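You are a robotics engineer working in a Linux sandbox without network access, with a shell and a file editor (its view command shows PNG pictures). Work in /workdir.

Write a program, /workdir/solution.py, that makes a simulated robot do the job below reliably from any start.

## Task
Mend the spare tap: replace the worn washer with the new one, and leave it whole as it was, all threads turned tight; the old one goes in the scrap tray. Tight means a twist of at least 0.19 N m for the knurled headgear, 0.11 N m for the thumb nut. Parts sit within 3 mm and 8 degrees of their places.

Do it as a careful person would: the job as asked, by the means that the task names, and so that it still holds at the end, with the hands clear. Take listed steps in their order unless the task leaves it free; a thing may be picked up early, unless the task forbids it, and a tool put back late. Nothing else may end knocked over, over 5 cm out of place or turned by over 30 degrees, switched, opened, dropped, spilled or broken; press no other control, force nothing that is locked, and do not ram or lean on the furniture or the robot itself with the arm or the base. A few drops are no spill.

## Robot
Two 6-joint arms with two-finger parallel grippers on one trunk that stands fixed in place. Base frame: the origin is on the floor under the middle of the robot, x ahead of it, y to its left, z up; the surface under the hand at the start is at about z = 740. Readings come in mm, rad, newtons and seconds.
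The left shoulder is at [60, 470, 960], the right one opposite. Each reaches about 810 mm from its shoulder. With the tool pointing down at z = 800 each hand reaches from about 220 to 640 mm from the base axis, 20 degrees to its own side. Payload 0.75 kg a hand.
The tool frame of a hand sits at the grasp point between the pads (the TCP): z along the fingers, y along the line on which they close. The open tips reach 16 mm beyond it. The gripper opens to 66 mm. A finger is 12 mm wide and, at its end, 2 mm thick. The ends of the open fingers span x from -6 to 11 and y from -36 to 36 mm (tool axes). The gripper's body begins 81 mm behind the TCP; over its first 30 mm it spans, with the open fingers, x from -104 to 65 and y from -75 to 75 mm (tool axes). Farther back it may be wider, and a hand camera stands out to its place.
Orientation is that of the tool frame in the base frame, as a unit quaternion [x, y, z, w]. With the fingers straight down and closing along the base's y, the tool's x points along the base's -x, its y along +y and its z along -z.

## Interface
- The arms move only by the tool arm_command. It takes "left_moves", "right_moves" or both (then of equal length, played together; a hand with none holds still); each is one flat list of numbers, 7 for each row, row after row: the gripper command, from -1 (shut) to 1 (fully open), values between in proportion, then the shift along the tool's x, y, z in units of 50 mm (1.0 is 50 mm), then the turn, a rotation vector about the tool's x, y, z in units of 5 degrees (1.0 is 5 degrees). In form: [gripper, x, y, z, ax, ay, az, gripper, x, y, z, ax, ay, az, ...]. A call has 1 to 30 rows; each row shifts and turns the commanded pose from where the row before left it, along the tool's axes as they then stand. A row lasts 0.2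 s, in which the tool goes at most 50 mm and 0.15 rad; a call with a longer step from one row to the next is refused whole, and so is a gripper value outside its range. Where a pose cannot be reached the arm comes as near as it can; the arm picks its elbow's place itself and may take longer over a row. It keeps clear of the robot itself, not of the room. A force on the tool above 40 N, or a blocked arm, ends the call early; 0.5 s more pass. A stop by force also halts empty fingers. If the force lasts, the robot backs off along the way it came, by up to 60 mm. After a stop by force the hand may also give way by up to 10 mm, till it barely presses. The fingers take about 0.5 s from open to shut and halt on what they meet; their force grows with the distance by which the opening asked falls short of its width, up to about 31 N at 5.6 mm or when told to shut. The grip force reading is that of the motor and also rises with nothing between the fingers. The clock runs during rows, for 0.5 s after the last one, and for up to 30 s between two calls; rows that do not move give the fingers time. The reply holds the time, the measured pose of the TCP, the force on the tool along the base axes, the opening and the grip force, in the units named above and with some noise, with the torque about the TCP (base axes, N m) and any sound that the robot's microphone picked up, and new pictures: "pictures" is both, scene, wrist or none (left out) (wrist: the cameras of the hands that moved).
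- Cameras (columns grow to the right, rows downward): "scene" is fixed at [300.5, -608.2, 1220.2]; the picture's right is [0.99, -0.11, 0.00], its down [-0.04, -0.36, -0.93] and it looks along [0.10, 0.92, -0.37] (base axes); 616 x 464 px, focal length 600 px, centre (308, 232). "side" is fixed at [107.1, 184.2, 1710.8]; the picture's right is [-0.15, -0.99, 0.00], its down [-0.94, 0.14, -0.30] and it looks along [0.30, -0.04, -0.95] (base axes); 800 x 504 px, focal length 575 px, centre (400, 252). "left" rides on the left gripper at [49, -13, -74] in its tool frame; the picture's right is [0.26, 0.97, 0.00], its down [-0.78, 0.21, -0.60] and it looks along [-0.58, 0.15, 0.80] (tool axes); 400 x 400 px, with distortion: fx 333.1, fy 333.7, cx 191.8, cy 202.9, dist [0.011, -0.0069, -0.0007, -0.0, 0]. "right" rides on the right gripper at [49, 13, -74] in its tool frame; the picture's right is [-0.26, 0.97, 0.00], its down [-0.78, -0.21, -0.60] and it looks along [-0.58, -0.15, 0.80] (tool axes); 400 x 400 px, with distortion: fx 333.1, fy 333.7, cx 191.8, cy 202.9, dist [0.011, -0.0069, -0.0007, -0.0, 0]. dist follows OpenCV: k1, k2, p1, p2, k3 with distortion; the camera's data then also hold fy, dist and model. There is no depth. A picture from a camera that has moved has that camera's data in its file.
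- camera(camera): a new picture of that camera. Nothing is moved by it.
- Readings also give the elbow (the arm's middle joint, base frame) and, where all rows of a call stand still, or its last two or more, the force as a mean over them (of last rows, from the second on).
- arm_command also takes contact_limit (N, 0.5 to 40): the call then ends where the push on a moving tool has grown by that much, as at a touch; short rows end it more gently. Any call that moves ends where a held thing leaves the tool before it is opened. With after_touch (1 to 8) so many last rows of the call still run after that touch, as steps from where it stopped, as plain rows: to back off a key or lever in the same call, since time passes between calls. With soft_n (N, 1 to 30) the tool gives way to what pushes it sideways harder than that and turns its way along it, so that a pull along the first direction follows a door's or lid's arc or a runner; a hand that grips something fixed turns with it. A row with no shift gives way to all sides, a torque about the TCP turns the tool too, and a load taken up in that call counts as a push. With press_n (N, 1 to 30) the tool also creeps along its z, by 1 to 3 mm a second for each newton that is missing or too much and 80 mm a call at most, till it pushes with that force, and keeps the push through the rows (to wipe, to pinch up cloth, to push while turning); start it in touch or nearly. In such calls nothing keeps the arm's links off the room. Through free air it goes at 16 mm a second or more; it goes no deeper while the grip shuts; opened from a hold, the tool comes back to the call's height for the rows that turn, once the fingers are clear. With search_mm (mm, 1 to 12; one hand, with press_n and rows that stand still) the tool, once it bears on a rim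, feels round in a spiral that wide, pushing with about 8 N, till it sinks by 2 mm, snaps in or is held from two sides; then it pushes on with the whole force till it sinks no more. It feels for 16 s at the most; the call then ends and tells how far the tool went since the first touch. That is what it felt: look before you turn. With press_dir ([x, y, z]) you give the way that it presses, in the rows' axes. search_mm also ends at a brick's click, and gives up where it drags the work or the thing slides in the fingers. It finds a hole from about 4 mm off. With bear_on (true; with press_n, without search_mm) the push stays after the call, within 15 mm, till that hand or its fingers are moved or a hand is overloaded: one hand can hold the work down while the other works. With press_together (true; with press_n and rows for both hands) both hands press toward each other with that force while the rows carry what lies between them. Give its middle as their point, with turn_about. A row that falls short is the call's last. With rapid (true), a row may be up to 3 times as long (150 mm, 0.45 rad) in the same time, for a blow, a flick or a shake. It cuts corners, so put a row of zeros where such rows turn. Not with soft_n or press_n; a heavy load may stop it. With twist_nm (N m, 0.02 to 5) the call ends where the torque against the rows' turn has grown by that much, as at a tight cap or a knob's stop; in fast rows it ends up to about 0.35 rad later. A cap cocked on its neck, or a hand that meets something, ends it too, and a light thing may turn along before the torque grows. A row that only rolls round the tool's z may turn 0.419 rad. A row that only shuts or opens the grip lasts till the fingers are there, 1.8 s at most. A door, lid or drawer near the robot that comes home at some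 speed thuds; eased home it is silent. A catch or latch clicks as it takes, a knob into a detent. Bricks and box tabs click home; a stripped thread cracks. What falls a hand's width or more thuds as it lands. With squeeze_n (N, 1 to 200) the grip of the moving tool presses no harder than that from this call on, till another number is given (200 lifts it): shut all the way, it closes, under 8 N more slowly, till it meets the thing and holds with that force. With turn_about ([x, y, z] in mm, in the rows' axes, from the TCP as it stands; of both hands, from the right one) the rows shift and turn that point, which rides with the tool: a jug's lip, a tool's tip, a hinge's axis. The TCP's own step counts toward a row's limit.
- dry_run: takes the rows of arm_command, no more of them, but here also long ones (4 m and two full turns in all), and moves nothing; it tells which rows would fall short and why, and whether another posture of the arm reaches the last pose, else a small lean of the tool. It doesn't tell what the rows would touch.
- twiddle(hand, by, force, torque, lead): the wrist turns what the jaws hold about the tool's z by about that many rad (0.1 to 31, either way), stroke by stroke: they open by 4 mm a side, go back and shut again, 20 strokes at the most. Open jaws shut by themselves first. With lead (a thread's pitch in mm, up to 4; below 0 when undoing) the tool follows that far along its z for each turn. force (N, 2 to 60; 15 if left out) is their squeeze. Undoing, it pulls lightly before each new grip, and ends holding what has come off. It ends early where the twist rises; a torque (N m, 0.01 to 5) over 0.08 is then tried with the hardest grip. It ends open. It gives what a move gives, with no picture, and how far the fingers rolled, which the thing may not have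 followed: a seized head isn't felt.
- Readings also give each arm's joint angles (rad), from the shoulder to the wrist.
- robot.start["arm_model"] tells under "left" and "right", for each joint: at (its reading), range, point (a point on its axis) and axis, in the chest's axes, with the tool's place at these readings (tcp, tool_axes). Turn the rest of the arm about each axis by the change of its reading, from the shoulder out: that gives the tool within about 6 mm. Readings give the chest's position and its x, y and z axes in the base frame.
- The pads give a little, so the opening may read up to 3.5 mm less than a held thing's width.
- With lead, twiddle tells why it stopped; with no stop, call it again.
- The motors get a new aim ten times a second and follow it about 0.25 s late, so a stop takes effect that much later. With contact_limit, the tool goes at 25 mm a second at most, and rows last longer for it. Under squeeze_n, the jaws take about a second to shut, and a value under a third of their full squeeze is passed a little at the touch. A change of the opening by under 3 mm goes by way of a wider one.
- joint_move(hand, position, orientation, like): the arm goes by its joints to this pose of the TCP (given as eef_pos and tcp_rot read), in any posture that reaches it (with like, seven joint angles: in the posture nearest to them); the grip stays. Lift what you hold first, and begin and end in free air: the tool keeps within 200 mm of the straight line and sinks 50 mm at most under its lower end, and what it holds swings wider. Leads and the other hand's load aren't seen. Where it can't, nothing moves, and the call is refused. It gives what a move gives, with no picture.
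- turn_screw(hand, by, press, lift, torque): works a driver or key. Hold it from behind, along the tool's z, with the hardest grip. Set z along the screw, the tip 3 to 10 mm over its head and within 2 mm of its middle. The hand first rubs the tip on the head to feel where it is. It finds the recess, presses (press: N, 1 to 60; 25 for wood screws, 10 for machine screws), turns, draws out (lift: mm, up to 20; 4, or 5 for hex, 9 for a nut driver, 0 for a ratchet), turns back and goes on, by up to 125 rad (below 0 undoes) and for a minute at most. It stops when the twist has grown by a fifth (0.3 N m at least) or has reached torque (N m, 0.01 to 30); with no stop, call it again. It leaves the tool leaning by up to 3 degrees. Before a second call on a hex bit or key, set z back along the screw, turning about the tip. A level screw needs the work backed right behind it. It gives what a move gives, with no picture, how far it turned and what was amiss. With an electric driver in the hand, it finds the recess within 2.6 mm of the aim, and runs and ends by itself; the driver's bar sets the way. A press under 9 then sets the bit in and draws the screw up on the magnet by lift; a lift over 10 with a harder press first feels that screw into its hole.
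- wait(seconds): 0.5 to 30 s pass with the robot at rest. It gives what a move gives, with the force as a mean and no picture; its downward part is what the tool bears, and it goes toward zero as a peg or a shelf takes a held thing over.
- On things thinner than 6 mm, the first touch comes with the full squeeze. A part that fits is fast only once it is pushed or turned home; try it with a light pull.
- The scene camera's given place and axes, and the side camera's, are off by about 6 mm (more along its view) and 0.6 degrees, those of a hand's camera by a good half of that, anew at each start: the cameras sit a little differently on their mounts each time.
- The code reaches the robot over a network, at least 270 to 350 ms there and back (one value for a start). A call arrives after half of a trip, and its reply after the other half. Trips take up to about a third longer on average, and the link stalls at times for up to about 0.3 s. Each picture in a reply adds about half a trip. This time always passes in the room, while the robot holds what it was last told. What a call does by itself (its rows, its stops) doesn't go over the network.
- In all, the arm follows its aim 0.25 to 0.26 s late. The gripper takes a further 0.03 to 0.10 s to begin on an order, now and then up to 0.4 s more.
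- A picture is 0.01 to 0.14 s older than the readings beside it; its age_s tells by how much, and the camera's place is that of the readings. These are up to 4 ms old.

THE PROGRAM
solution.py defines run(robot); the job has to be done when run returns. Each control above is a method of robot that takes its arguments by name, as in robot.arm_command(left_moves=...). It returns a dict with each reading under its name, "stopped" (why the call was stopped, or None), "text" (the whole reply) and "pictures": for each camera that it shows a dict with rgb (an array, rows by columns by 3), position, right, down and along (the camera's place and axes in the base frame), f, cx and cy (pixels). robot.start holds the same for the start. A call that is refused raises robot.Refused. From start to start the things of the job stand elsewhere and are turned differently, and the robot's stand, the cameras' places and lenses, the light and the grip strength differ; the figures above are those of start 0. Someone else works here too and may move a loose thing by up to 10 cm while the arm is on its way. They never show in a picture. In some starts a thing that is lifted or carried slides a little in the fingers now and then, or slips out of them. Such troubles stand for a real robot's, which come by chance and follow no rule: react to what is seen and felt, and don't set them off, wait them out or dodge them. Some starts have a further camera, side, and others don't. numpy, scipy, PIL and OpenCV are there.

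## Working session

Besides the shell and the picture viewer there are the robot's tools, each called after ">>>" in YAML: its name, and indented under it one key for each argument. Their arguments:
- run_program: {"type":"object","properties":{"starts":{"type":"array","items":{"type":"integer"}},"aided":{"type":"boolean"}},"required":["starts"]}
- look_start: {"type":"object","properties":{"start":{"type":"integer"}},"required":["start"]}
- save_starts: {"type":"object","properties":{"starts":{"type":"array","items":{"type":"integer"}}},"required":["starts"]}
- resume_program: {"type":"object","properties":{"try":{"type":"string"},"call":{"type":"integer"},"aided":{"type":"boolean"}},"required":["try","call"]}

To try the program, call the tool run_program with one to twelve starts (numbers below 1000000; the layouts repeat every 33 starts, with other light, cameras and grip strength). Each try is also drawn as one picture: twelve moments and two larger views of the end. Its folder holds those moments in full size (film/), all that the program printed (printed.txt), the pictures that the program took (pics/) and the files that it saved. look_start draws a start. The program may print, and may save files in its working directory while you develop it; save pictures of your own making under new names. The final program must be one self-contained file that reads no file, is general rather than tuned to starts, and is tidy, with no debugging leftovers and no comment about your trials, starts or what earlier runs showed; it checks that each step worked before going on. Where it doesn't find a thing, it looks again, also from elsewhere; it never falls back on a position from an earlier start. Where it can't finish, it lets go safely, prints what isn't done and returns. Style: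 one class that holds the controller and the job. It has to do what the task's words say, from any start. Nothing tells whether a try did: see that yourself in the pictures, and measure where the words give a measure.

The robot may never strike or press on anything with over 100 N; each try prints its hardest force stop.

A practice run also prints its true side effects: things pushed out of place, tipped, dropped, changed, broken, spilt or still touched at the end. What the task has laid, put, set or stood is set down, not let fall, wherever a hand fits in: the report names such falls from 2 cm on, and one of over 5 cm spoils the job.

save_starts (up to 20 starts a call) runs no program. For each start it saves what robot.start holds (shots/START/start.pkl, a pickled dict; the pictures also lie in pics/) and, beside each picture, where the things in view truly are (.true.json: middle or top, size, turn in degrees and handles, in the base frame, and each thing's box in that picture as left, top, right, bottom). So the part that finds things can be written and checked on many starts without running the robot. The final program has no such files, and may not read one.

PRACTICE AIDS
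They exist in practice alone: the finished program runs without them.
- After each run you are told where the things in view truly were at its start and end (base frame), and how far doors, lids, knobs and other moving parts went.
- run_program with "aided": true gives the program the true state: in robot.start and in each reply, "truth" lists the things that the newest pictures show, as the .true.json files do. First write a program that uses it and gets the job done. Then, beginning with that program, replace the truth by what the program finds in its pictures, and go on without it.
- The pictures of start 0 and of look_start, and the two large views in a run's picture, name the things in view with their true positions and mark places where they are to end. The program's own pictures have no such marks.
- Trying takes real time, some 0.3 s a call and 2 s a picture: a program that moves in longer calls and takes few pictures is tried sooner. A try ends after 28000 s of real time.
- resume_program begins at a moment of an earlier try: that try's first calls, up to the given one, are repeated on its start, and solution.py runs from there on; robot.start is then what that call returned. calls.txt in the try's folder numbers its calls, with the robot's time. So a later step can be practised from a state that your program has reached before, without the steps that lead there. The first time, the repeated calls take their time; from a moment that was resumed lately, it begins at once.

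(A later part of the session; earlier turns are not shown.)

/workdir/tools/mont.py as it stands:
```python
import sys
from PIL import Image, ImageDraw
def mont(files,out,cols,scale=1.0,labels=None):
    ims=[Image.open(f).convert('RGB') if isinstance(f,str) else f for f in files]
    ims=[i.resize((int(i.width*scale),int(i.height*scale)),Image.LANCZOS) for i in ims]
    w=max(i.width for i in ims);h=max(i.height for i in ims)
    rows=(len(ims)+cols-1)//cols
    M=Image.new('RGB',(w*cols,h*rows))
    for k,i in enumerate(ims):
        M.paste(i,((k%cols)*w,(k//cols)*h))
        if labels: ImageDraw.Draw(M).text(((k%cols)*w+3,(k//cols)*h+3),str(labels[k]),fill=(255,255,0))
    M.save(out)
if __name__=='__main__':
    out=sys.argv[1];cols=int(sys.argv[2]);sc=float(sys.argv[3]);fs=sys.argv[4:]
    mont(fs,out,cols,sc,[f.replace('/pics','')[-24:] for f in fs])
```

>>> run_program:
  starts: [0,5,18,19,22,27,29,12]
  aided: true

```text
start 0: the program ran to its end; ended at 24 s after 13 calls; force stops 0; side effects: none; picture: runs/027_start0/film.png
truly, at the start (base frame, mm): new washer middle [319.0, 146.0, 759.0], turned -176.0 degrees; bell cover middle [436.0, 100.0, 838.0], turned -90.0 degrees; cross handle middle [436.0, 100.0, 870.0], turned -90.0 degrees; thumb nut middle [436.0, 100.0, 885.0], turned -90.0 degrees; scrap top [491.0, 265.0, 744.0], turned -88.0 degrees; scrap tray middle [491.0, 265.0, 753.0], turned -88.0 degrees; red tin middle [391.0, -235.0, 763.0], turned 0.0 degrees
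truly, at the end (base frame, mm): new washer middle [319.0, 146.0, 759.0], turned -176.0 degrees; bell cover middle [436.0, 100.0, 838.0], turned -90.0 degrees; cross handle middle [436.0, 100.0, 870.0], turned -90.0 degrees; thumb nut middle [436.0, 100.0, 885.0], turned -90.0 degrees; scrap top [491.0, 265.0, 744.0], turned -88.0 degrees; long spoon middle [334.0, -451.0, 757.0], turned -90.0 degrees; spoon rest middle [334.0, -448.0, 748.0], turned -90.0 degrees; rice rack middle [431.0, -375.0, 755.0], turned -90.0 degrees; divider middle [441.0, -541.0, 755.0], turned -30.0 degrees; red tin middle [391.0, -235.0, 763.0], turned 0.0 degrees

start 5: the program ran to its end; ended at 22 s after 13 calls; force stops 0; side effects: none; picture: runs/027_start5/film.png
truly, at the start (base frame, mm): new washer middle [506.0, 80.0, 759.0], turned 0.0 degrees; bell cover middle [336.0, 100.0, 838.0], turned -90.0 degrees; cross handle middle [336.0, 100.0, 870.0], turned -90.0 degrees; thumb nut middle [336.0, 100.0, 885.0], turned -90.0 degrees; scrap top [391.0, 265.0, 744.0], turned -88.0 degrees; red tin middle [291.0, -235.0, 763.0], turned 0.0 degrees; yellow tin middle [471.0, -235.0, 763.0], turned 0.0 degrees; scrap tray middle [391.0, 265.0, 753.0], turned -88.0 degrees; tap leaflet middle [658.0, 104.0, 873.0], turned -84.0 degrees; rice rack middle [331.0, -375.0, 755.0], turned -90.0 degrees
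truly, at the end (base frame, mm): new washer middle [506.0, 80.0, 759.0], turned 0.0 degrees; bell cover middle [336.0, 100.0, 838.0], turned -90.0 degrees; cross handle middle [336.0, 100.0, 870.0], turned -90.0 degrees; thumb nut middle [336.0, 100.0, 885.0], turned -90.0 degrees; scrap top [391.0, 265.0, 744.0], turned -88.0 degrees; long spoon middle [234.0, -451.0, 757.0], turned -90.0 degrees; spoon rest middle [234.0, -448.0, 748.0], turned -90.0 degrees; rice rack middle [331.0, -375.0, 755.0], turned -90.0 degrees; divider middle [341.0, -541.0, 755.0], turned -30.0 degrees; red tin middle [291.0, -235.0, 763.0], turned 0.0 degrees; tiffin frame middle [446.0, -450.0, 820.0], turned -90.0 degrees; scrap tray middle [391.0, 265.0, 753.0], turned -88.0 degrees; yellow tin middle [471.0, -235.0, 763.0], turned 0.0 degrees

start 18: the program ran to its end; ended at 24 s after 13 calls; force stops 0; side effects: none; picture: runs/027_start18/film.png
truly, at the start (base frame, mm): new washer middle [368.0, -89.0, 759.0], turned -51.0 degrees; bell cover middle [336.0, 100.0, 838.0], turned -90.0 degrees; cross handle middle [336.0, 100.0, 870.0], turned -90.0 degrees; thumb nut middle [336.0, 100.0, 885.0], turned -90.0 degrees; scrap top [391.0, 265.0, 744.0], turned -88.0 degrees; scrap tray middle [391.0, 265.0, 753.0], turned -88.0 degrees; red tin middle [291.0, -235.0, 763.0], turned 0.0 degrees; tap leaflet middle [619.0, 122.0, 873.0], turned -87.0 degrees; yellow tin middle [471.0, -235.0, 763.0], turned 0.0 degrees; rice rack middle [331.0, -375.0, 755.0], turned -90.0 degrees
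truly, at the end (base frame, mm): new washer middle [368.0, -89.0, 759.0], turned -51.0 degrees; bell cover middle [336.0, 100.0, 838.0], turned -90.0 degrees; cross handle middle [336.0, 100.0, 870.0], turned -90.0 degrees; thumb nut middle [336.0, 100.0, 885.0], turned -90.0 degrees; scrap top [391.0, 265.0, 744.0], turned -88.0 degrees; long spoon middle [234.0, -451.0, 757.0], turned -90.0 degrees; spoon rest middle [234.0, -448.0, 748.0], turned -90.0 degrees; rice rack middle [331.0, -375.0, 755.0], turned -90.0 degrees; divider middle [341.0, -541.0, 755.0], turned -30.0 degrees; red tin middle [291.0, -235.0, 763.0], turned 0.0 degrees; tiffin frame middle [446.0, -450.0, 820.0], turned -90.0 degrees; scrap tray middle [391.0, 265.0, 753.0], turned -88.0 degrees; yellow tin middle [471.0, -235.0, 763.0], turned 0.0 degrees

start 19: the program ran to its end; ended at 24 s after 13 calls; force stops 0; side effects: none; picture: runs/027_start19/film.png
truly, at the start (base frame, mm): new washer middle [299.0, 225.0, 759.0], turned -176.0 degrees; bell cover middle [336.0, 100.0, 838.0], turned -90.0 degrees; cross handle middle [336.0, 100.0, 870.0], turned -90.0 degrees; thumb nut middle [336.0, 100.0, 885.0], turned -90.0 degrees; scrap top [391.0, 265.0, 744.0], turned -88.0 degrees; scrap tray middle [391.0, 265.0, 753.0], turned -88.0 degrees; red tin middle [291.0, -235.0, 763.0], turned 0.0 degrees; yellow tin middle [471.0, -235.0, 763.0], turned 0.0 degrees; tap leaflet middle [665.0, 59.0, 873.0], turned -92.0 degrees
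truly, at the end (base frame, mm): new washer middle [299.0, 225.0, 759.0], turned -176.0 degrees; bell cover middle [336.0, 100.0, 838.0], turned -90.0 degrees; cross handle middle [336.0, 100.0, 870.0], turned -90.0 degrees; thumb nut middle [336.0, 100.0, 885.0], turned -90.0 degrees; scrap top [391.0, 265.0, 744.0], turned -88.0 degrees; long spoon middle [234.0, -451.0, 757.0], turned -90.0 degrees; spoon rest middle [234.0, -448.0, 748.0], turned -90.0 degrees; rice rack middle [331.0, -375.0, 755.0], turned -90.0 degrees; divider middle [341.0, -541.0, 755.0], turned -30.0 degrees; red tin middle [291.0, -235.0, 763.0], turned 0.0 degrees; tiffin frame middle [446.0, -450.0, 820.0], turned -90.0 degrees; scrap tray middle [391.0, 265.0, 753.0], turned -88.0 degrees; yellow tin middle [471.0, -235.0, 763.0], turned 0.0 degrees

start 22: the program ran to its end; ended at 25 s after 14 calls; force stops 0; side effects: none; picture: runs/027_start22/film.png
truly, at the start (base frame, mm): new washer middle [324.0, -92.0, 759.0], turned 77.0 degrees; bell cover middle [386.0, 150.0, 838.0], turned -90.0 degrees; cross handle middle [386.0, 150.0, 870.0], turned -90.0 degrees; thumb nut middle [386.0, 150.0, 885.0], turned -90.0 degrees; scrap top [441.0, 315.0, 744.0], turned -88.0 degrees; red tin middle [341.0, -185.0, 763.0], turned 0.0 degrees; scrap tray middle [441.0, 315.0, 753.0], turned -88.0 degrees; yellow tin middle [521.0, -185.0, 763.0], turned 0.0 degrees
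truly, at the end (base frame, mm): new washer middle [324.0, -92.0, 759.0], turned 77.0 degrees; bell cover middle [386.0, 150.0, 838.0], turned -90.0 degrees; cross handle middle [386.0, 150.0, 870.0], turned -90.0 degrees; thumb nut middle [386.0, 150.0, 885.0], turned -90.0 degrees; scrap top [441.0, 315.0, 744.0], turned -88.0 degrees; long spoon middle [284.0, -401.0, 757.0], turned -90.0 degrees; spoon rest middle [284.0, -398.0, 748.0], turned -90.0 degrees; divider middle [391.0, -491.0, 755.0], turned -30.0 degrees; rice rack middle [381.0, -325.0, 755.0], turned -90.0 degrees; tiffin frame middle [496.0, -400.0, 820.0], turned -90.0 degrees; red tin middle [341.0, -185.0, 763.0], turned 0.0 degrees

start 27: the program ran to its end; ended at 25 s after 14 calls; force stops 0; side effects: none; picture: runs/027_start27/film.png
truly, at the start (base frame, mm): new washer middle [370.0, 232.0, 759.0], turned 18.0 degrees; bell cover middle [336.0, 100.0, 838.0], turned -90.0 degrees; cross handle middle [336.0, 100.0, 870.0], turned -90.0 degrees; thumb nut middle [336.0, 100.0, 885.0], turned -90.0 degrees; scrap top [306.0, -60.0, 744.0], turned 146.0 degrees; scrap tray middle [306.0, -60.0, 753.0], turned 146.0 degrees; red tin middle [291.0, -235.0, 763.0], turned 0.0 degrees; yellow tin middle [471.0, -235.0, 763.0], turned 0.0 degrees; tap leaflet middle [636.0, 104.0, 873.0], turned -102.0 degrees
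truly, at the end (base frame, mm): new washer middle [370.0, 232.0, 759.0], turned 18.0 degrees; bell cover middle [336.0, 100.0, 838.0], turned -90.0 degrees; cross handle middle [336.0, 100.0, 870.0], turned -90.0 degrees; thumb nut middle [336.0, 100.0, 885.0], turned -90.0 degrees; scrap top [306.0, -60.0, 744.0], turned 146.0 degrees; long spoon middle [234.0, -451.0, 757.0], turned -90.0 degrees; spoon rest middle [234.0, -448.0, 748.0], turned -90.0 degrees; scrap tray middle [306.0, -60.0, 753.0], turned 146.0 degrees; rice rack middle [331.0, -375.0, 755.0], turned -90.0 degrees; divider middle [341.0, -541.0, 755.0], turned -30.0 degrees; red tin middle [291.0, -235.0, 763.0], turned 0.0 degrees; tiffin frame middle [446.0, -450.0, 820.0], turned -90.0 degrees; yellow tin middle [471.0, -235.0, 763.0], turned 0.0 degrees

start 29: the program ran to its end; ended at 23 s after 13 calls; force stops 0; side effects: none; picture: runs/027_start29/film.png
truly, at the start (base frame, mm): new washer middle [416.0, -70.0, 759.0], turned 84.0 degrees; bell cover middle [336.0, 100.0, 838.0], turned -90.0 degrees; cross handle middle [336.0, 100.0, 870.0], turned -90.0 degrees; thumb nut middle [336.0, 100.0, 885.0], turned -90.0 degrees; scrap top [391.0, 265.0, 744.0], turned -88.0 degrees; red tin middle [291.0, -235.0, 763.0], turned 0.0 degrees; scrap tray middle [391.0, 265.0, 753.0], turned -88.0 degrees; yellow tin middle [471.0, -235.0, 763.0], turned 0.0 degrees; tap leaflet middle [614.0, 103.0, 873.0], turned -95.0 degrees; rice rack middle [331.0, -375.0, 755.0], turned -90.0 degrees
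truly, at the end (base frame, mm): new washer middle [416.0, -70.0, 759.0], turned 84.0 degrees; bell cover middle [336.0, 100.0, 838.0], turned -90.0 degrees; cross handle middle [336.0, 100.0, 870.0], turned -90.0 degrees; thumb nut middle [336.0, 100.0, 885.0], turned -90.0 degrees; scrap top [391.0, 265.0, 744.0], turned -88.0 degrees; long spoon middle [234.0, -451.0, 757.0], turned -90.0 degrees; spoon rest middle [234.0, -448.0, 748.0], turned -90.0 degrees; rice rack middle [331.0, -375.0, 755.0], turned -90.0 degrees; divider middle [341.0, -541.0, 755.0], turned -30.0 degrees; red tin middle [291.0, -235.0, 763.0], turned 0.0 degrees; tiffin frame middle [446.0, -450.0, 820.0], turned -90.0 degrees; scrap tray middle [391.0, 265.0, 753.0], turned -88.0 degrees; yellow tin middle [471.0, -235.0, 763.0], turned 0.0 degrees

start 12: the program ran to its end; ended at 23 s after 13 calls; force stops 0; side effects: none; picture: runs/027_start12/film.png
truly, at the start (base frame, mm): new washer middle [372.0, 136.0, 759.0], turned 165.0 degrees; bell cover middle [436.0, 100.0, 838.0], turned -90.0 degrees; cross handle middle [436.0, 100.0, 870.0], turned -90.0 degrees; knurled headgear middle [436.0, 100.0, 848.0], turned -90.0 degrees; thumb nut middle [436.0, 100.0, 885.0], turned -90.0 degrees; scrap top [491.0, 265.0, 744.0], turned -88.0 degrees; red tin middle [391.0, -235.0, 763.0], turned 0.0 degrees; yellow tin middle [571.0, -235.0, 763.0], turned 0.0 degrees; scrap tray middle [491.0, 265.0, 753.0], turned -88.0 degrees; rice rack middle [431.0, -375.0, 755.0], turned -90.0 degrees; tap leaflet middle [691.0, 118.0, 873.0], turned -97.0 degrees
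truly, at the end (base frame, mm): new washer middle [372.0, 136.0, 759.0], turned 165.0 degrees; bell cover middle [436.0, 100.0, 838.0], turned -90.0 degrees; cross handle middle [436.0, 100.0, 870.0], turned -90.0 degrees; knurled headgear middle [436.0, 100.0, 848.0], turned -90.0 degrees; thumb nut middle [436.0, 100.0, 885.0], turned -90.0 degrees; scrap top [491.0, 265.0, 744.0], turned -88.0 degrees; long spoon middle [334.0, -451.0, 757.0], turned -90.0 degrees; spoon rest middle [334.0, -448.0, 748.0], turned -90.0 degrees; rice rack middle [431.0, -375.0, 755.0], turned -90.0 degrees; red tin middle [391.0, -235.0, 763.0], turned 0.0 degrees; divider middle [441.0, -541.0, 755.0], turned -30.0 degrees
```

```bash
cd /workdir; ls runs | tail -8; for d in $(ls -d runs/* | tail -8); do tail -1 $d/log.txt; done; python tools/mont.py tmp/a.png 10 0.5 $(for d in $(ls -d runs/* | tail -8); do ls $d/v*.png; done)
```

```text
027_start0
027_start12
027_start18
027_start19
027_start22
027_start27
027_start29
027_start5
[13 24s] ff 24.9 0.0
[13 23s] ff 23.4 0.0
[13 24s] ff 25.8 0.0
[13 24s] ff 25.3 0.0
[14 25s] ff 23.0 0.0
[14 25s] ff 25.6 0.0
[13 23s] ff 25.4 0.0
[13 22s] ff 25.9 0.0
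```

View /workdir/tmp/a.png

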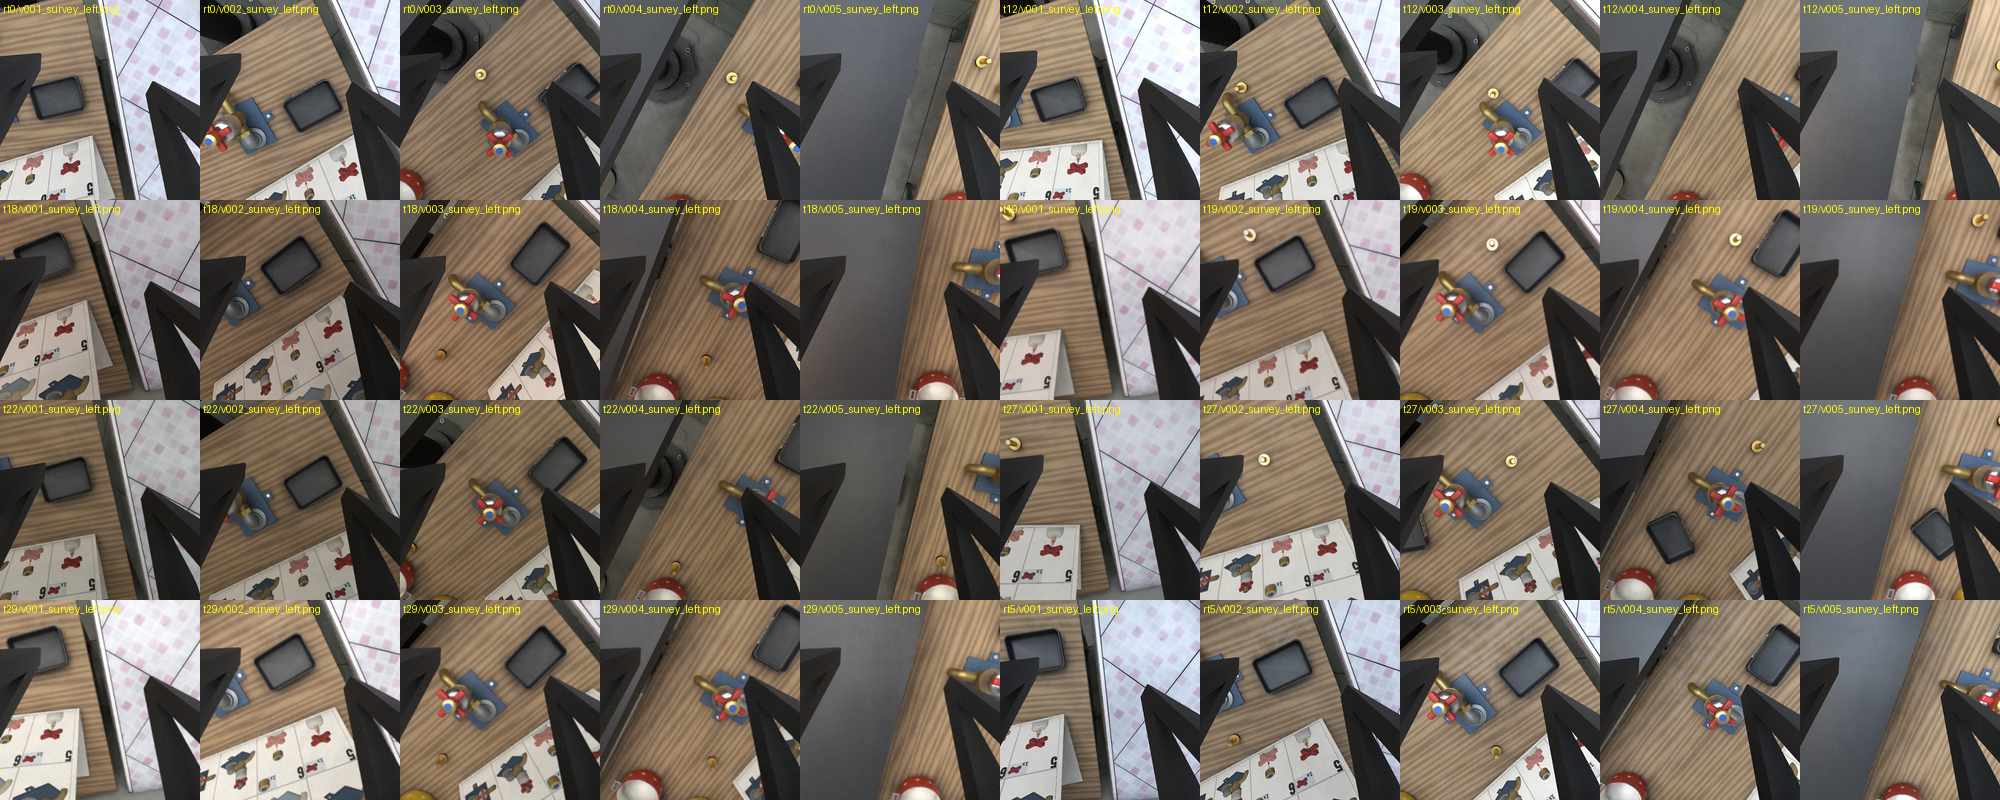

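```bash
cd /workdir && cat > tools/vw.py <<'E'
import sys,pickle,glob; sys.path[:0]=['/workdir/dev','/workdir/tools']
import numpy as np, cv2
from types import SimpleNamespace
np.set_printoptions(precision=2,suppress=True,linewidth=200)
def load(f):
    v=SimpleNamespace(**pickle.load(open(f,'rb'))); v.rgb=v.rgb.astype(np.float32); v.smooth=cv2.GaussianBlur(v.rgb,(0,0),0.7); v.name=f; return v
def tr(v,name):
    for t in getattr(v,'tr',None) or []:
        if t['name']==name: return t
def tile(ims,cols,f='/workdir/tmp/a.png'):
    h=max(i.shape[0] for i in ims); w=max(i.shape[1] for i in ims); M=np.zeros((h*((len(ims)+cols-1)//cols),w*cols,3),np.uint8)
    for k,i in enumerate(ims): M[k//cols*h:k//cols*h+i.shape[0],k%cols*w:k%cols*w+i.shape[1]]=np.clip(i,0,255)
    cv2.imwrite(f,M[...,::-1])
E
cat > tmp/c.py <<'E'
import sys; sys.path.insert(0,'/workdir/tools')
from vw import *
ims=[]
for f in sorted(glob.glob('runs/027*/v*.pkl')):
    v=load(f); t=tr(v,'new washer')
    r,g,b=v.smooth.transpose(2,0,1)+1; w=(r>1.15*b)&(r<2.2*b)&(g>0.65*r)&(r>60)&(r>1.05*g)
    if 'v003' in f: print(f[5:17],np.median(v.smooth[w],0),'r/g',np.percentile((r/g)[w],[5,50,95]),'b/g',np.percentile((b/g)[w],[5,50,95]),'g',np.percentile(g[w],[5,50,95]))
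    if t:
        l,tp,rr,bt=t['box']; cx,cy=(l+rr)//2,(tp+bt)//2
        P=np.pad(v.rgb,((30,30),(30,30),(0,0)))[cy+5:cy+55,cx+5:cx+55]; ims.append(cv2.resize(P,None,fx=3,fy=3,interpolation=cv2.INTER_CUBIC))
tile(ims,10)
E
python tmp/c.py
```

```text
Traceback (most recent call last):
  File "/workdir/tmp/c.py", line 9, in <module>
    l,tp,rr,bt=t['box']; cx,cy=(l+rr)//2,(tp+bt)//2
               ~^^^^^^^
KeyError: 'box'
```

View /workdir/tmp/a.png

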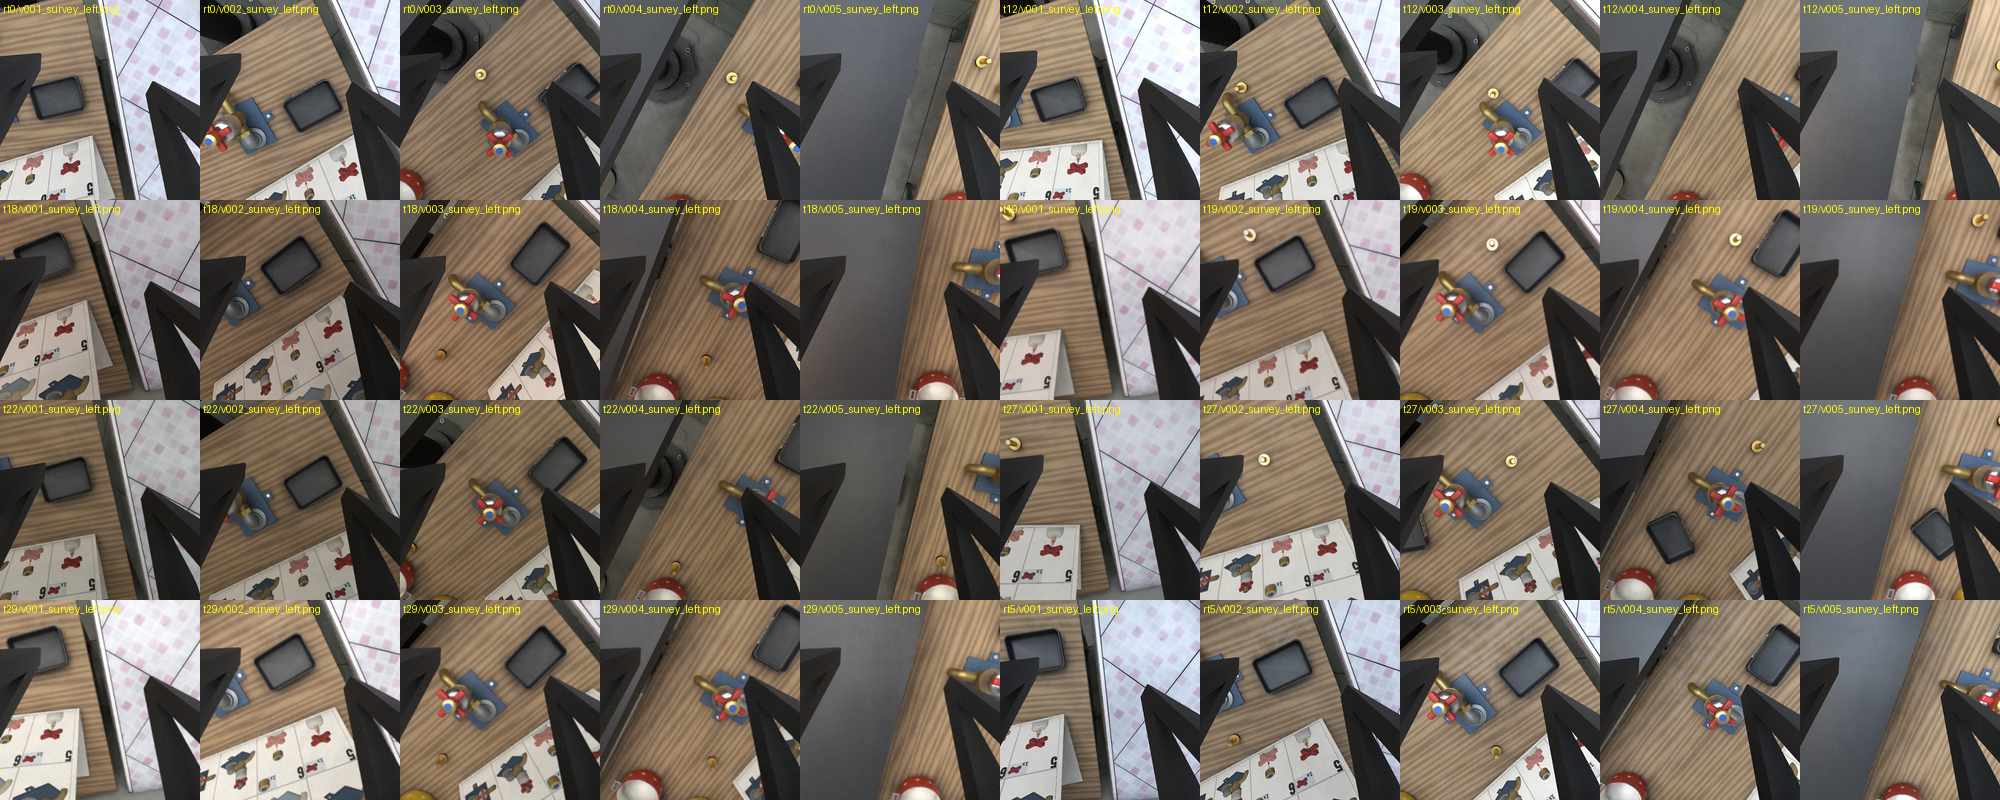

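```bash
cd /workdir && ls && ls dev tools runs | head -100 && cat dev/core.py
```

```text
dev
pics
runs
shots
solution.py
start0
tmp
tools
dev:
__pycache__
ba.py
base.py
core.py
dbg.py
kin.py
vis.py

runs:
002_start1
004_start0
005_start0
006_start1
006_start2
007_start1
007_start4
007_start6
008_start1
009_start0
010_start1
011_start1
012_start1
013_start1
014_start1
015_start1
016_start1
017_start1
018_start1
019_start1
020_start1
021_start1
022_start1
023_start1
024_start1
025_start1
026_start1
027_start0
027_start12
027_start18
027_start19
027_start22
027_start27
027_start29
027_start5

tools:
grid.py
mont.py
plot.py
summ.py
truths.py
vw.py
from types import SimpleNamespace

import cv2
import numpy as np
from scipy import ndimage
from scipy.optimize import least_squares
from scipy.spatial.transform import Rotation

BENCH = 740.0
UP = np.array([0.0, 0.0, 1.0])
OPEN = 66.0
MOVING = [0, 1, 3, 4, 5, 6]
SAG = np.array([0, -8, 1.5, 8, -2, -3]) / 1000
PLAY = np.array([4, 10, 6, 1, 1, 3]) / 1000


def turn(vector):
    return cv2.Rodrigues(np.asarray(vector, float))[0]


def turn_of(matrix):
    return Rotation.from_matrix(matrix).as_rotvec()


def frame(position=(0, 0, 0), axes=np.eye(3)):
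    pose = np.eye(4)
    pose[:3, :3], pose[:3, 3] = axes, position
    return pose


def carry(pose, points):
    return np.asarray(points, float) @ pose[:3, :3].T + pose[:3, 3]


def nudged(pose, step):
    return frame(pose[:3, 3] + step[:3], turn(step[3:]) @ pose[:3, :3])


def gap(pose, other):
    return np.r_[pose[:3, 3] - other[:3, 3], turn_of(pose[:3, :3] @ other[:3, :3].T)]


def square(axes):
    u, _, vt = np.linalg.svd(np.array(axes, float).T)
    return u @ vt


def downward(position, yaw):
    return frame(position, turn(UP * yaw) @ np.diag([-1.0, 1.0, -1.0]))


def raised(pose, height):
    return frame(UP * height) @ pose


def wrap(angle, period=2 * np.pi):
    return (angle + period / 2) % period - period / 2


def make_view(picture):
    rgb = np.asarray(picture["rgb"], np.float32)
    pose = frame(picture["position"], square([picture[k] for k in ("right", "down", "along")]))
    return SimpleNamespace(
        rgb=rgb, smooth=cv2.GaussianBlur(rgb, (0, 0), 0.7), given=pose, pose=pose,
        focal=np.array([picture["f"], picture.get("fy", picture["f"])]),
        centre=np.array([picture["cx"], picture["cy"]]),
        dist=np.array(picture.get("dist", np.zeros(5)), float))


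def project(view, points, pose=None):
    pose = view.pose if pose is None else pose
    local = (np.asarray(points, float) - pose[:3, 3]) @ pose[:3, :3]
    depth = np.maximum(local[..., 2], 1.0)
    x, y = np.clip(local[..., 0] / depth, -2, 2), np.clip(local[..., 1] / depth, -2, 2)
    k1, k2, p1, p2, k3 = view.dist
    r = x * x + y * y
    gain = 1 + r * (k1 + r * (k2 + r * k3))
    bent = [x * gain + 2 * p1 * x * y + p2 * (r + 2 * x * x), y * gain + p1 * (r + 2 * y * y) + 2 * p2 * x * y]
    return np.stack(bent, -1) * view.focal + view.centre


def on_level(view, pixels, height):
    pixels = np.asarray(pixels, float)
    flat = cv2.undistortPoints(((pixels - view.centre) / view.focal).reshape(-1, 1, 2), np.eye(3), view.dist)
    rays = np.c_[flat.reshape(-1, 2), np.ones(len(flat))] @ view.pose[:3, :3].T
    points = view.pose[:3, 3] + rays * ((height - view.pose[2, 3]) / rays[:, 2:])
    return points.reshape(pixels.shape[:-1] + (3,))


def colours(view, pixels):
    where = [pixels[..., 1], pixels[..., 0]]
    return [ndimage.map_coordinates(view.smooth[..., c], where, order=1, mode="nearest") for c in range(3)]


def inside(view, pixels, margin=2):
    return ((pixels > margin) & (pixels < np.array(view.rgb.shape[1::-1]) - 1 - margin)).all(-1)


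def find_edges(view, pose, points, tangents, reach, judge):
    """Looks across each piece of outline (its inside lies on the left of the tangent, seen from the camera)."""
    pixels = project(view, points, pose)
    along = project(view, points + 0.1 * tangents, pose) - pixels
    normals = along[:, ::-1] * [-1, 1] / (np.linalg.norm(along, axis=1, keepdims=True) + 1e-9)
    steps = np.arange(-reach - 3, reach + 3.01, 0.5)
    track = pixels[:, None] + normals[:, None] * steps[:, None]
    signal, inner, outer = judge(*colours(view, track))
    drop = np.roll(signal, 1, 1) - np.roll(signal, -1, 1)
    valid = np.roll(inner, 5, 1) & np.roll(outer, -5, 1) & inside(view, track, 4)
    valid &= (drop >= np.roll(drop, 1, 1)) & (drop >= np.roll(drop, -1, 1))
    valid[:, :6] = valid[:, -6:] = False
    best = np.where(valid, drop, 0).argmax(1).clip(1, len(steps) - 2)
    rows = np.arange(len(best))
    before, peak, after = (drop[rows, best + i] for i in (-1, 0, 1))
    shift = steps[best] + 0.25 * np.clip((before - after) / (before - 2 * peak + after - 1e-9), -2, 2)
    found = valid[rows, best] & (peak > 6)
    return SimpleNamespace(points=points[found], pixels=(pixels + normals * shift[:, None])[found],
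                           normals=normals[found], found=found)


def misfit(view, pose, edges):
    return ((project(view, edges.points, pose) - edges.pixels) * edges.normals).sum(1)


def joined(parts):
    return SimpleNamespace(**{k: np.concatenate([getattr(p, k) for p in parts]) for k in vars(parts[0])})


def line(start, end, count, trim=0.08):
    start, end = np.array(start, float), np.array(end, float)
    points = start + (end - start) * np.linspace(trim, 1 - trim, count)[:, None]
    return points, np.tile((end - start) / np.linalg.norm(end - start), (count, 1))


def ring(centre, radius, count):
    angles = np.arange(count) * 2 * np.pi / count
    spokes = np.c_[np.cos(angles), np.sin(angles), np.zeros(count)]
    return np.array(centre) + radius * spokes, np.cross(UP, spokes)


def outline(pieces):
    return [np.vstack(column) for column in zip(*pieces)]


def is_blue(r, g, b):
    return (b > 1.25 * r) & (b > 1.08 * g)


def is_wood(r, g, b):
    return (r > 1.15 * b) & (r < 2.2 * b) & (g > 0.65 * r)


def plate_edges(view, camera, reach, with_dot):
    """Edges of the blue base plate, its lugs, its screws and the nut's blue dot; camera is in the tap's frame."""
    sides = []
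    for x0, x1, y0, y1, top, skip in ((-30, 95, -44.9, 44.9, 5, None), (18, 42, 45, 67, 3.1, 0), (18, 42, -67, -45, 3.1, 2)):
        corners = np.array([[x0, y0], [x1, y0], [x1, y1], [x0, y1], [x0, y0]], float)
        for i in range(4):
            a, b = corners[i:i + 2]
            facing = (camera[:2, 3] - a) @ [b[1] - a[1], a[0] - b[0]] > 0
            height = 1.9 if facing else top
            if i != skip:
                sides.append(line([*a, height], [*b, height], int(np.linalg.norm(b - a) / 3.3)))
    screws = [ring((30, y, 6.4), 4.45, 12) for y in (-57, 57)]
    parts = [find_edges(view, camera, *outline(sides), reach, lambda r, g, b: (b - r, is_blue(r, g, b), is_wood(r, g, b))),
             find_edges(view, camera, *outline(screws), reach, lambda r, g, b: (r, r > 90, is_blue(r, g, b)))]
    if with_dot:
        parts.append(find_edges(view, camera, *ring((0, 0, 153), 6, 24), reach,
                                lambda r, g, b: (b - r, is_blue(r, g, b), r > 1.05 * b)))
    return joined(parts)


def finger_outline(width):
    pieces = []
    for side in (-1, 1):
        path = np.array([[12.5, 10.4, -4.7], [8.45, 2, 15.3], [8.45, 0, 15.3], [-1.5, 0, 15.3], [-8.3, 1.8, -4.7]])
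        path[:, 1] = side * (path[:, 1] + width / 2)
        for i in (0, 2, 3):
            pieces.append(line(*path[i:i + 2][::side], 10, 0.15))
    return outline(pieces)


def finger_edges(view, camera, width, reach):
    def judge(r, g, b):
        light = np.maximum(r, b)
        return -light, light < 70, light > 85
    return find_edges(view, camera, *finger_outline(width), reach, judge)


def fit_camera(view, guess, measure, reaches, doubt):
    """Moves a camera pose until a known outline lies on the edges in its picture."""
    pose = guess
    for reach in reaches:
        edges = measure(pose, reach)
        if len(edges.points) < 15:
            return None
        def residuals(x):
            return np.r_[misfit(view, nudged(guess, x * doubt), edges) * 6 / reach, x]
        pose = nudged(guess, least_squares(residuals, gap(pose, guess) / doubt, loss="soft_l1").x * doubt)
    errors = misfit(view, pose, edges)
    good = abs(errors) < 0.8
    edges = SimpleNamespace(points=edges.points[good], pixels=edges.pixels[good], normals=edges.normals[good])
    slopes = np.array([misfit(view, nudged(pose, step), edges) - errors[good] for step in np.diag(doubt * 1e-3)]).T
    slopes /= doubt * 1e-3
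    return SimpleNamespace(pose=pose, count=int(good.sum()), share=good.mean(), information=slopes.T @ slopes / 0.3 ** 2,
                           pull=slopes.T @ errors[good] / 0.3 ** 2, edges=edges)


def weighed(fit, scatter):
    """The fitted pose and a matrix that turns a departure from it into standard deviations."""
    information = fit.information + np.diag(1e-6 / scatter ** 2)
    weight = np.linalg.inv(np.linalg.inv(information) + np.diag(scatter ** 2))
    return nudged(fit.pose, -np.linalg.solve(information + np.diag(1e-4 / scatter ** 2), fit.pull)), np.linalg.cholesky((weight + weight.T) / 2).T


class TapMender:
    def __init__(self, robot):
        self.robot = robot
        self.now = robot.start
        self.chain, self.joints, self.aim, self.slack, self.grip = {}, {}, {}, {}, {}
        for hand, model in robot.start["arm_model"].items():
            chest = frame(robot.start["chest position"], square(robot.start["chest axes"]))
            axes = np.array(model["axis"])[MOVING] @ chest[:3, :3].T
            self.chain[hand] = SimpleNamespace(
                at=np.array(model["at"])[MOVING], limits=np.array(model["range"])[MOVING],
                points=carry(chest, np.array(model["point"])[MOVING]),
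                axes=axes / np.linalg.norm(axes, axis=1, keepdims=True),
                tool=chest @ frame(model["tcp"], square(model["tool_axes"])))
            self.grip[hand] = 1.0
        self.take_in(robot.start)
        for hand in self.chain:
            self.aim[hand], self.slack[hand] = self.joints[hand].copy(), -np.clip(SAG, -PLAY, PLAY)
        self.errors = np.zeros(15)
        self.tap_guess = np.eye(4)
        self.tap_sights, self.finger_sights = [], []
        self.shift = np.zeros(3)

    # ---- kinematics

    def forward(self, joints, hand="left"):
        chain = self.chain[hand]
        pose, axes, points = np.eye(4), [], []
        for axis, point, angle in zip(chain.axes, chain.points, joints - chain.at):
            axes.append(pose[:3, :3] @ axis)
            points.append(carry(pose, point))
            spin = turn(axis * angle)
            pose = pose @ frame(point - spin @ point, spin)
        pose = pose @ chain.tool
        return pose, np.vstack([np.cross(axes, pose[:3, 3] - points).T, np.transpose(axes)])

    def inverse(self, pose, seed, hand="left"):
        joints = np.array(seed, float)
        for _ in range(60):
            reached, jacobian = self.forward(joints, hand)
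            step = np.linalg.lstsq(jacobian, gap(pose, reached), rcond=None)[0]
            joints += step * min(1, 0.3 / (abs(step).max() + 1e-12))
            if abs(step).max() < 1e-6:
                joints[5] = wrap(joints[5])
                return joints
        return None

    def take_in(self, reply):
        self.now = reply
        for hand in self.chain:
            pose = frame(reply[hand + "_eef_pos"], Rotation.from_quat(reply[hand + "_tcp_rot"]).as_matrix())
            read = np.array(reply[hand + "_joint angles"])[MOVING]
            solved = self.inverse(pose, read, hand)
            self.joints[hand] = read if solved is None or abs(solved - read).max() > 0.02 else solved

    def true_tool(self, joints, errors):
        return raised(self.forward(joints + np.r_[0, errors[:5]])[0], errors[5])

    def tool(self):
        return frame(self.shift) @ self.true_tool(self.joints["left"], self.errors)

    def joints_for(self, pose, hand="left"):
        if hand != "left":
            return self.inverse(pose, self.joints[hand], hand)
        offsets = np.r_[0, self.errors[:5]]
        joints = self.inverse(raised(frame(-self.shift) @ pose, -self.errors[5]), self.joints[hand] + offsets)
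        return None if joints is None else joints - offsets

    def tap(self, errors=None):
        errors = self.errors if errors is None else errors
        return nudged(self.tap_guess, np.r_[errors[12:14], 0, 0, 0, errors[14]])

    def mounted(self, view, errors):
        return nudged(view.mount, errors[6:12])

    def camera_pose(self, view, errors):
        return self.true_tool(view.joints, errors) @ self.mounted(view, errors)

    # ---- motion

    def call(self, name, **arguments):
        reply = getattr(self.robot, name)(**arguments)
        if "left_eef_pos" in reply:
            self.take_in(reply)
        return reply

    def rows_to(self, aim, hand, speed):
        start = self.aim[hand]
        first, last = self.forward(start, hand)[0], self.forward(aim, hand)[0]
        way = last[:3, 3] - first[:3, 3]
        count = int(np.ceil(max(np.linalg.norm(way) / (speed * 0.2), abs(aim - start).sum() / 0.135, 1e-6)))
        rows, here = [], first
        for share in np.arange(1, count + 1) / count:
            there = frame(first[:3, 3] + way * share, self.forward(start + (aim - start) * share, hand)[0][:3, :3])
            step = np.linalg.inv(here) @ there
            rows.append(np.r_[self.grip[hand], step[:3, 3] / 50, np.degrees(turn_of(step[:3, :3])) / 5])
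            here = there
        return rows

    def still(self, count=1, hand="left"):
        return [np.r_[self.grip[hand], np.zeros(6)] for _ in range(count)]

    def play(self, rows, hand="left", **options):
        for first in range(0, len(rows), 30):
            reply = self.call("arm_command", **{hand + "_moves": np.ravel(rows[first:first + 30]).tolist()}, **options)
            if self.cut_short(reply):
                self.lose_aim(hand)
                return False
        return True

    @staticmethod
    def cut_short(reply):
        return bool(reply["stopped"]) or any("out of reach" in key for key in reply)

    def lose_aim(self, hand="left"):
        self.aim[hand], self.slack[hand] = self.joints[hand] + SAG, np.zeros(6)

    def drive(self, change, hand="left", speed=150.0, rest=0, shake=False, **options):
        before = self.joints[hand].copy()
        lean = np.clip(change / 0.003, -1, 1)
        wanted = np.where(abs(change) > 0.0012, PLAY * lean, self.slack[hand] * 0.5)
        extra = change + wanted - self.slack[hand]
        aim = self.aim[hand] + extra
        rows = self.rows_to(aim + np.r_[np.zeros(5), 0.04 * shake], hand, speed)
        if shake:
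            rows.append(np.r_[self.grip[hand], np.zeros(5), -np.degrees(0.04) / 5 * (1 if hand == "right" else self.roll_sign)])
        if not self.play(rows + self.still(rest, hand), hand, **options):
            return False
        self.aim[hand] = aim
        self.slack[hand] = np.clip(self.slack[hand] + extra - (self.joints[hand] - before), -PLAY, PLAY)
        return True

    @property
    def roll_sign(self):
        chain = self.chain["left"]
        return np.sign(chain.axes[5] @ chain.tool[:3, 2])

    def move(self, pose, hand="left", **options):
        joints = self.joints_for(pose, hand)
        if joints is None:
            raise RuntimeError("out of reach")
        return self.drive(joints - self.joints[hand], hand, **options)

    def settle(self, pose, across=0.5, along=1.0, tilt=0.7, tries=14):
        for attempt in range(tries):
            miss = gap(pose, self.tool())
            if np.hypot(*miss[:2]) < across and abs(miss[2]) < along and np.degrees(np.linalg.norm(miss[3:])) < tilt:
                return attempt
            jacobian = self.forward(self.joints["left"])[1]
            weights = 1 / np.r_[across, across, along, np.radians([tilt] * 3)]
            effort = 1 / np.array([0.004, 0.004, 0.004, 0.012, 0.012, 0.012]) * min(1, 1.5 / np.linalg.norm(miss * weights))
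            change = np.linalg.lstsq(np.vstack([jacobian * weights[:, None], np.diag(effort)]), np.r_[miss * weights, np.zeros(6)], rcond=None)[0]
            self.drive(change, speed=60, shake=True)
        return -1

    def set_grip(self, width, rest=2, **options):
        self.grip["left"] = float(np.clip(2 * width / OPEN - 1, -1, 1))
        self.play(self.still(rest), **options)
        return self.now["left_width"]

    # ---- calibration

    def look(self):
        view = make_view(self.call("camera", camera="left")["pictures"]["left"])
        view.joints, view.width = self.joints["left"].copy(), self.now["left_width"]
        view.mount = np.linalg.inv(self.forward(view.joints)[0]) @ view.given
        view.pose = frame(self.shift) @ self.camera_pose(view, self.errors)
        return view

    def sight_fingers(self, view):
        doubt = np.r_[4, 4, 4, np.radians([0.3] * 3)]
        fit = fit_camera(view, self.mounted(view, self.errors), lambda pose, reach: finger_edges(view, pose, view.width, reach),
                         (8, 3, 2) if self.finger_sights else (35, 20, 8, 3, 2), doubt)
        if fit and fit.count > 40:
            self.finger_sights.append((SimpleNamespace(mount=view.mount), *weighed(fit, np.r_[0.3, 0.3, 0.3, np.radians([0.5] * 3)])))
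        return fit

    def sight_tap(self, view, with_dot=False, reaches=(6, 3, 2)):
        doubt = np.r_[10, 10, 10, np.radians([3] * 3)] * reaches[0] / 30
        fit = fit_camera(view, np.linalg.inv(self.tap()) @ view.pose,
                         lambda pose, reach: plate_edges(view, pose, reach, with_dot), reaches, doubt)
        if fit and fit.count > 50 and fit.share > 0.8:
            self.tap_sights.append((SimpleNamespace(joints=view.joints, mount=view.mount),
                                    *weighed(fit, np.r_[0.3, 0.3, 0.3, np.radians([0.06] * 3)])))
        return fit

    def calibrate(self):
        doubt = np.r_[np.radians([1, 1, 3, 2, 3]), 10, 4, 4, 4, np.radians([0.3] * 3), 30, 30, 0.3]
        def residuals(x):
            errors = x * doubt
            to_tap = np.linalg.inv(self.tap(errors))
            return np.concatenate(
                [x] + [scale @ gap(to_tap @ self.camera_pose(view, errors), pose) for view, pose, scale in self.tap_sights]
                + [scale @ gap(self.mounted(view, errors), pose) for view, pose, scale in self.finger_sights])
        result = least_squares(residuals, self.errors / doubt, loss="soft_l1", f_scale=2, max_nfev=15)
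        self.errors = result.x * doubt
        return result.fun[15:]
```

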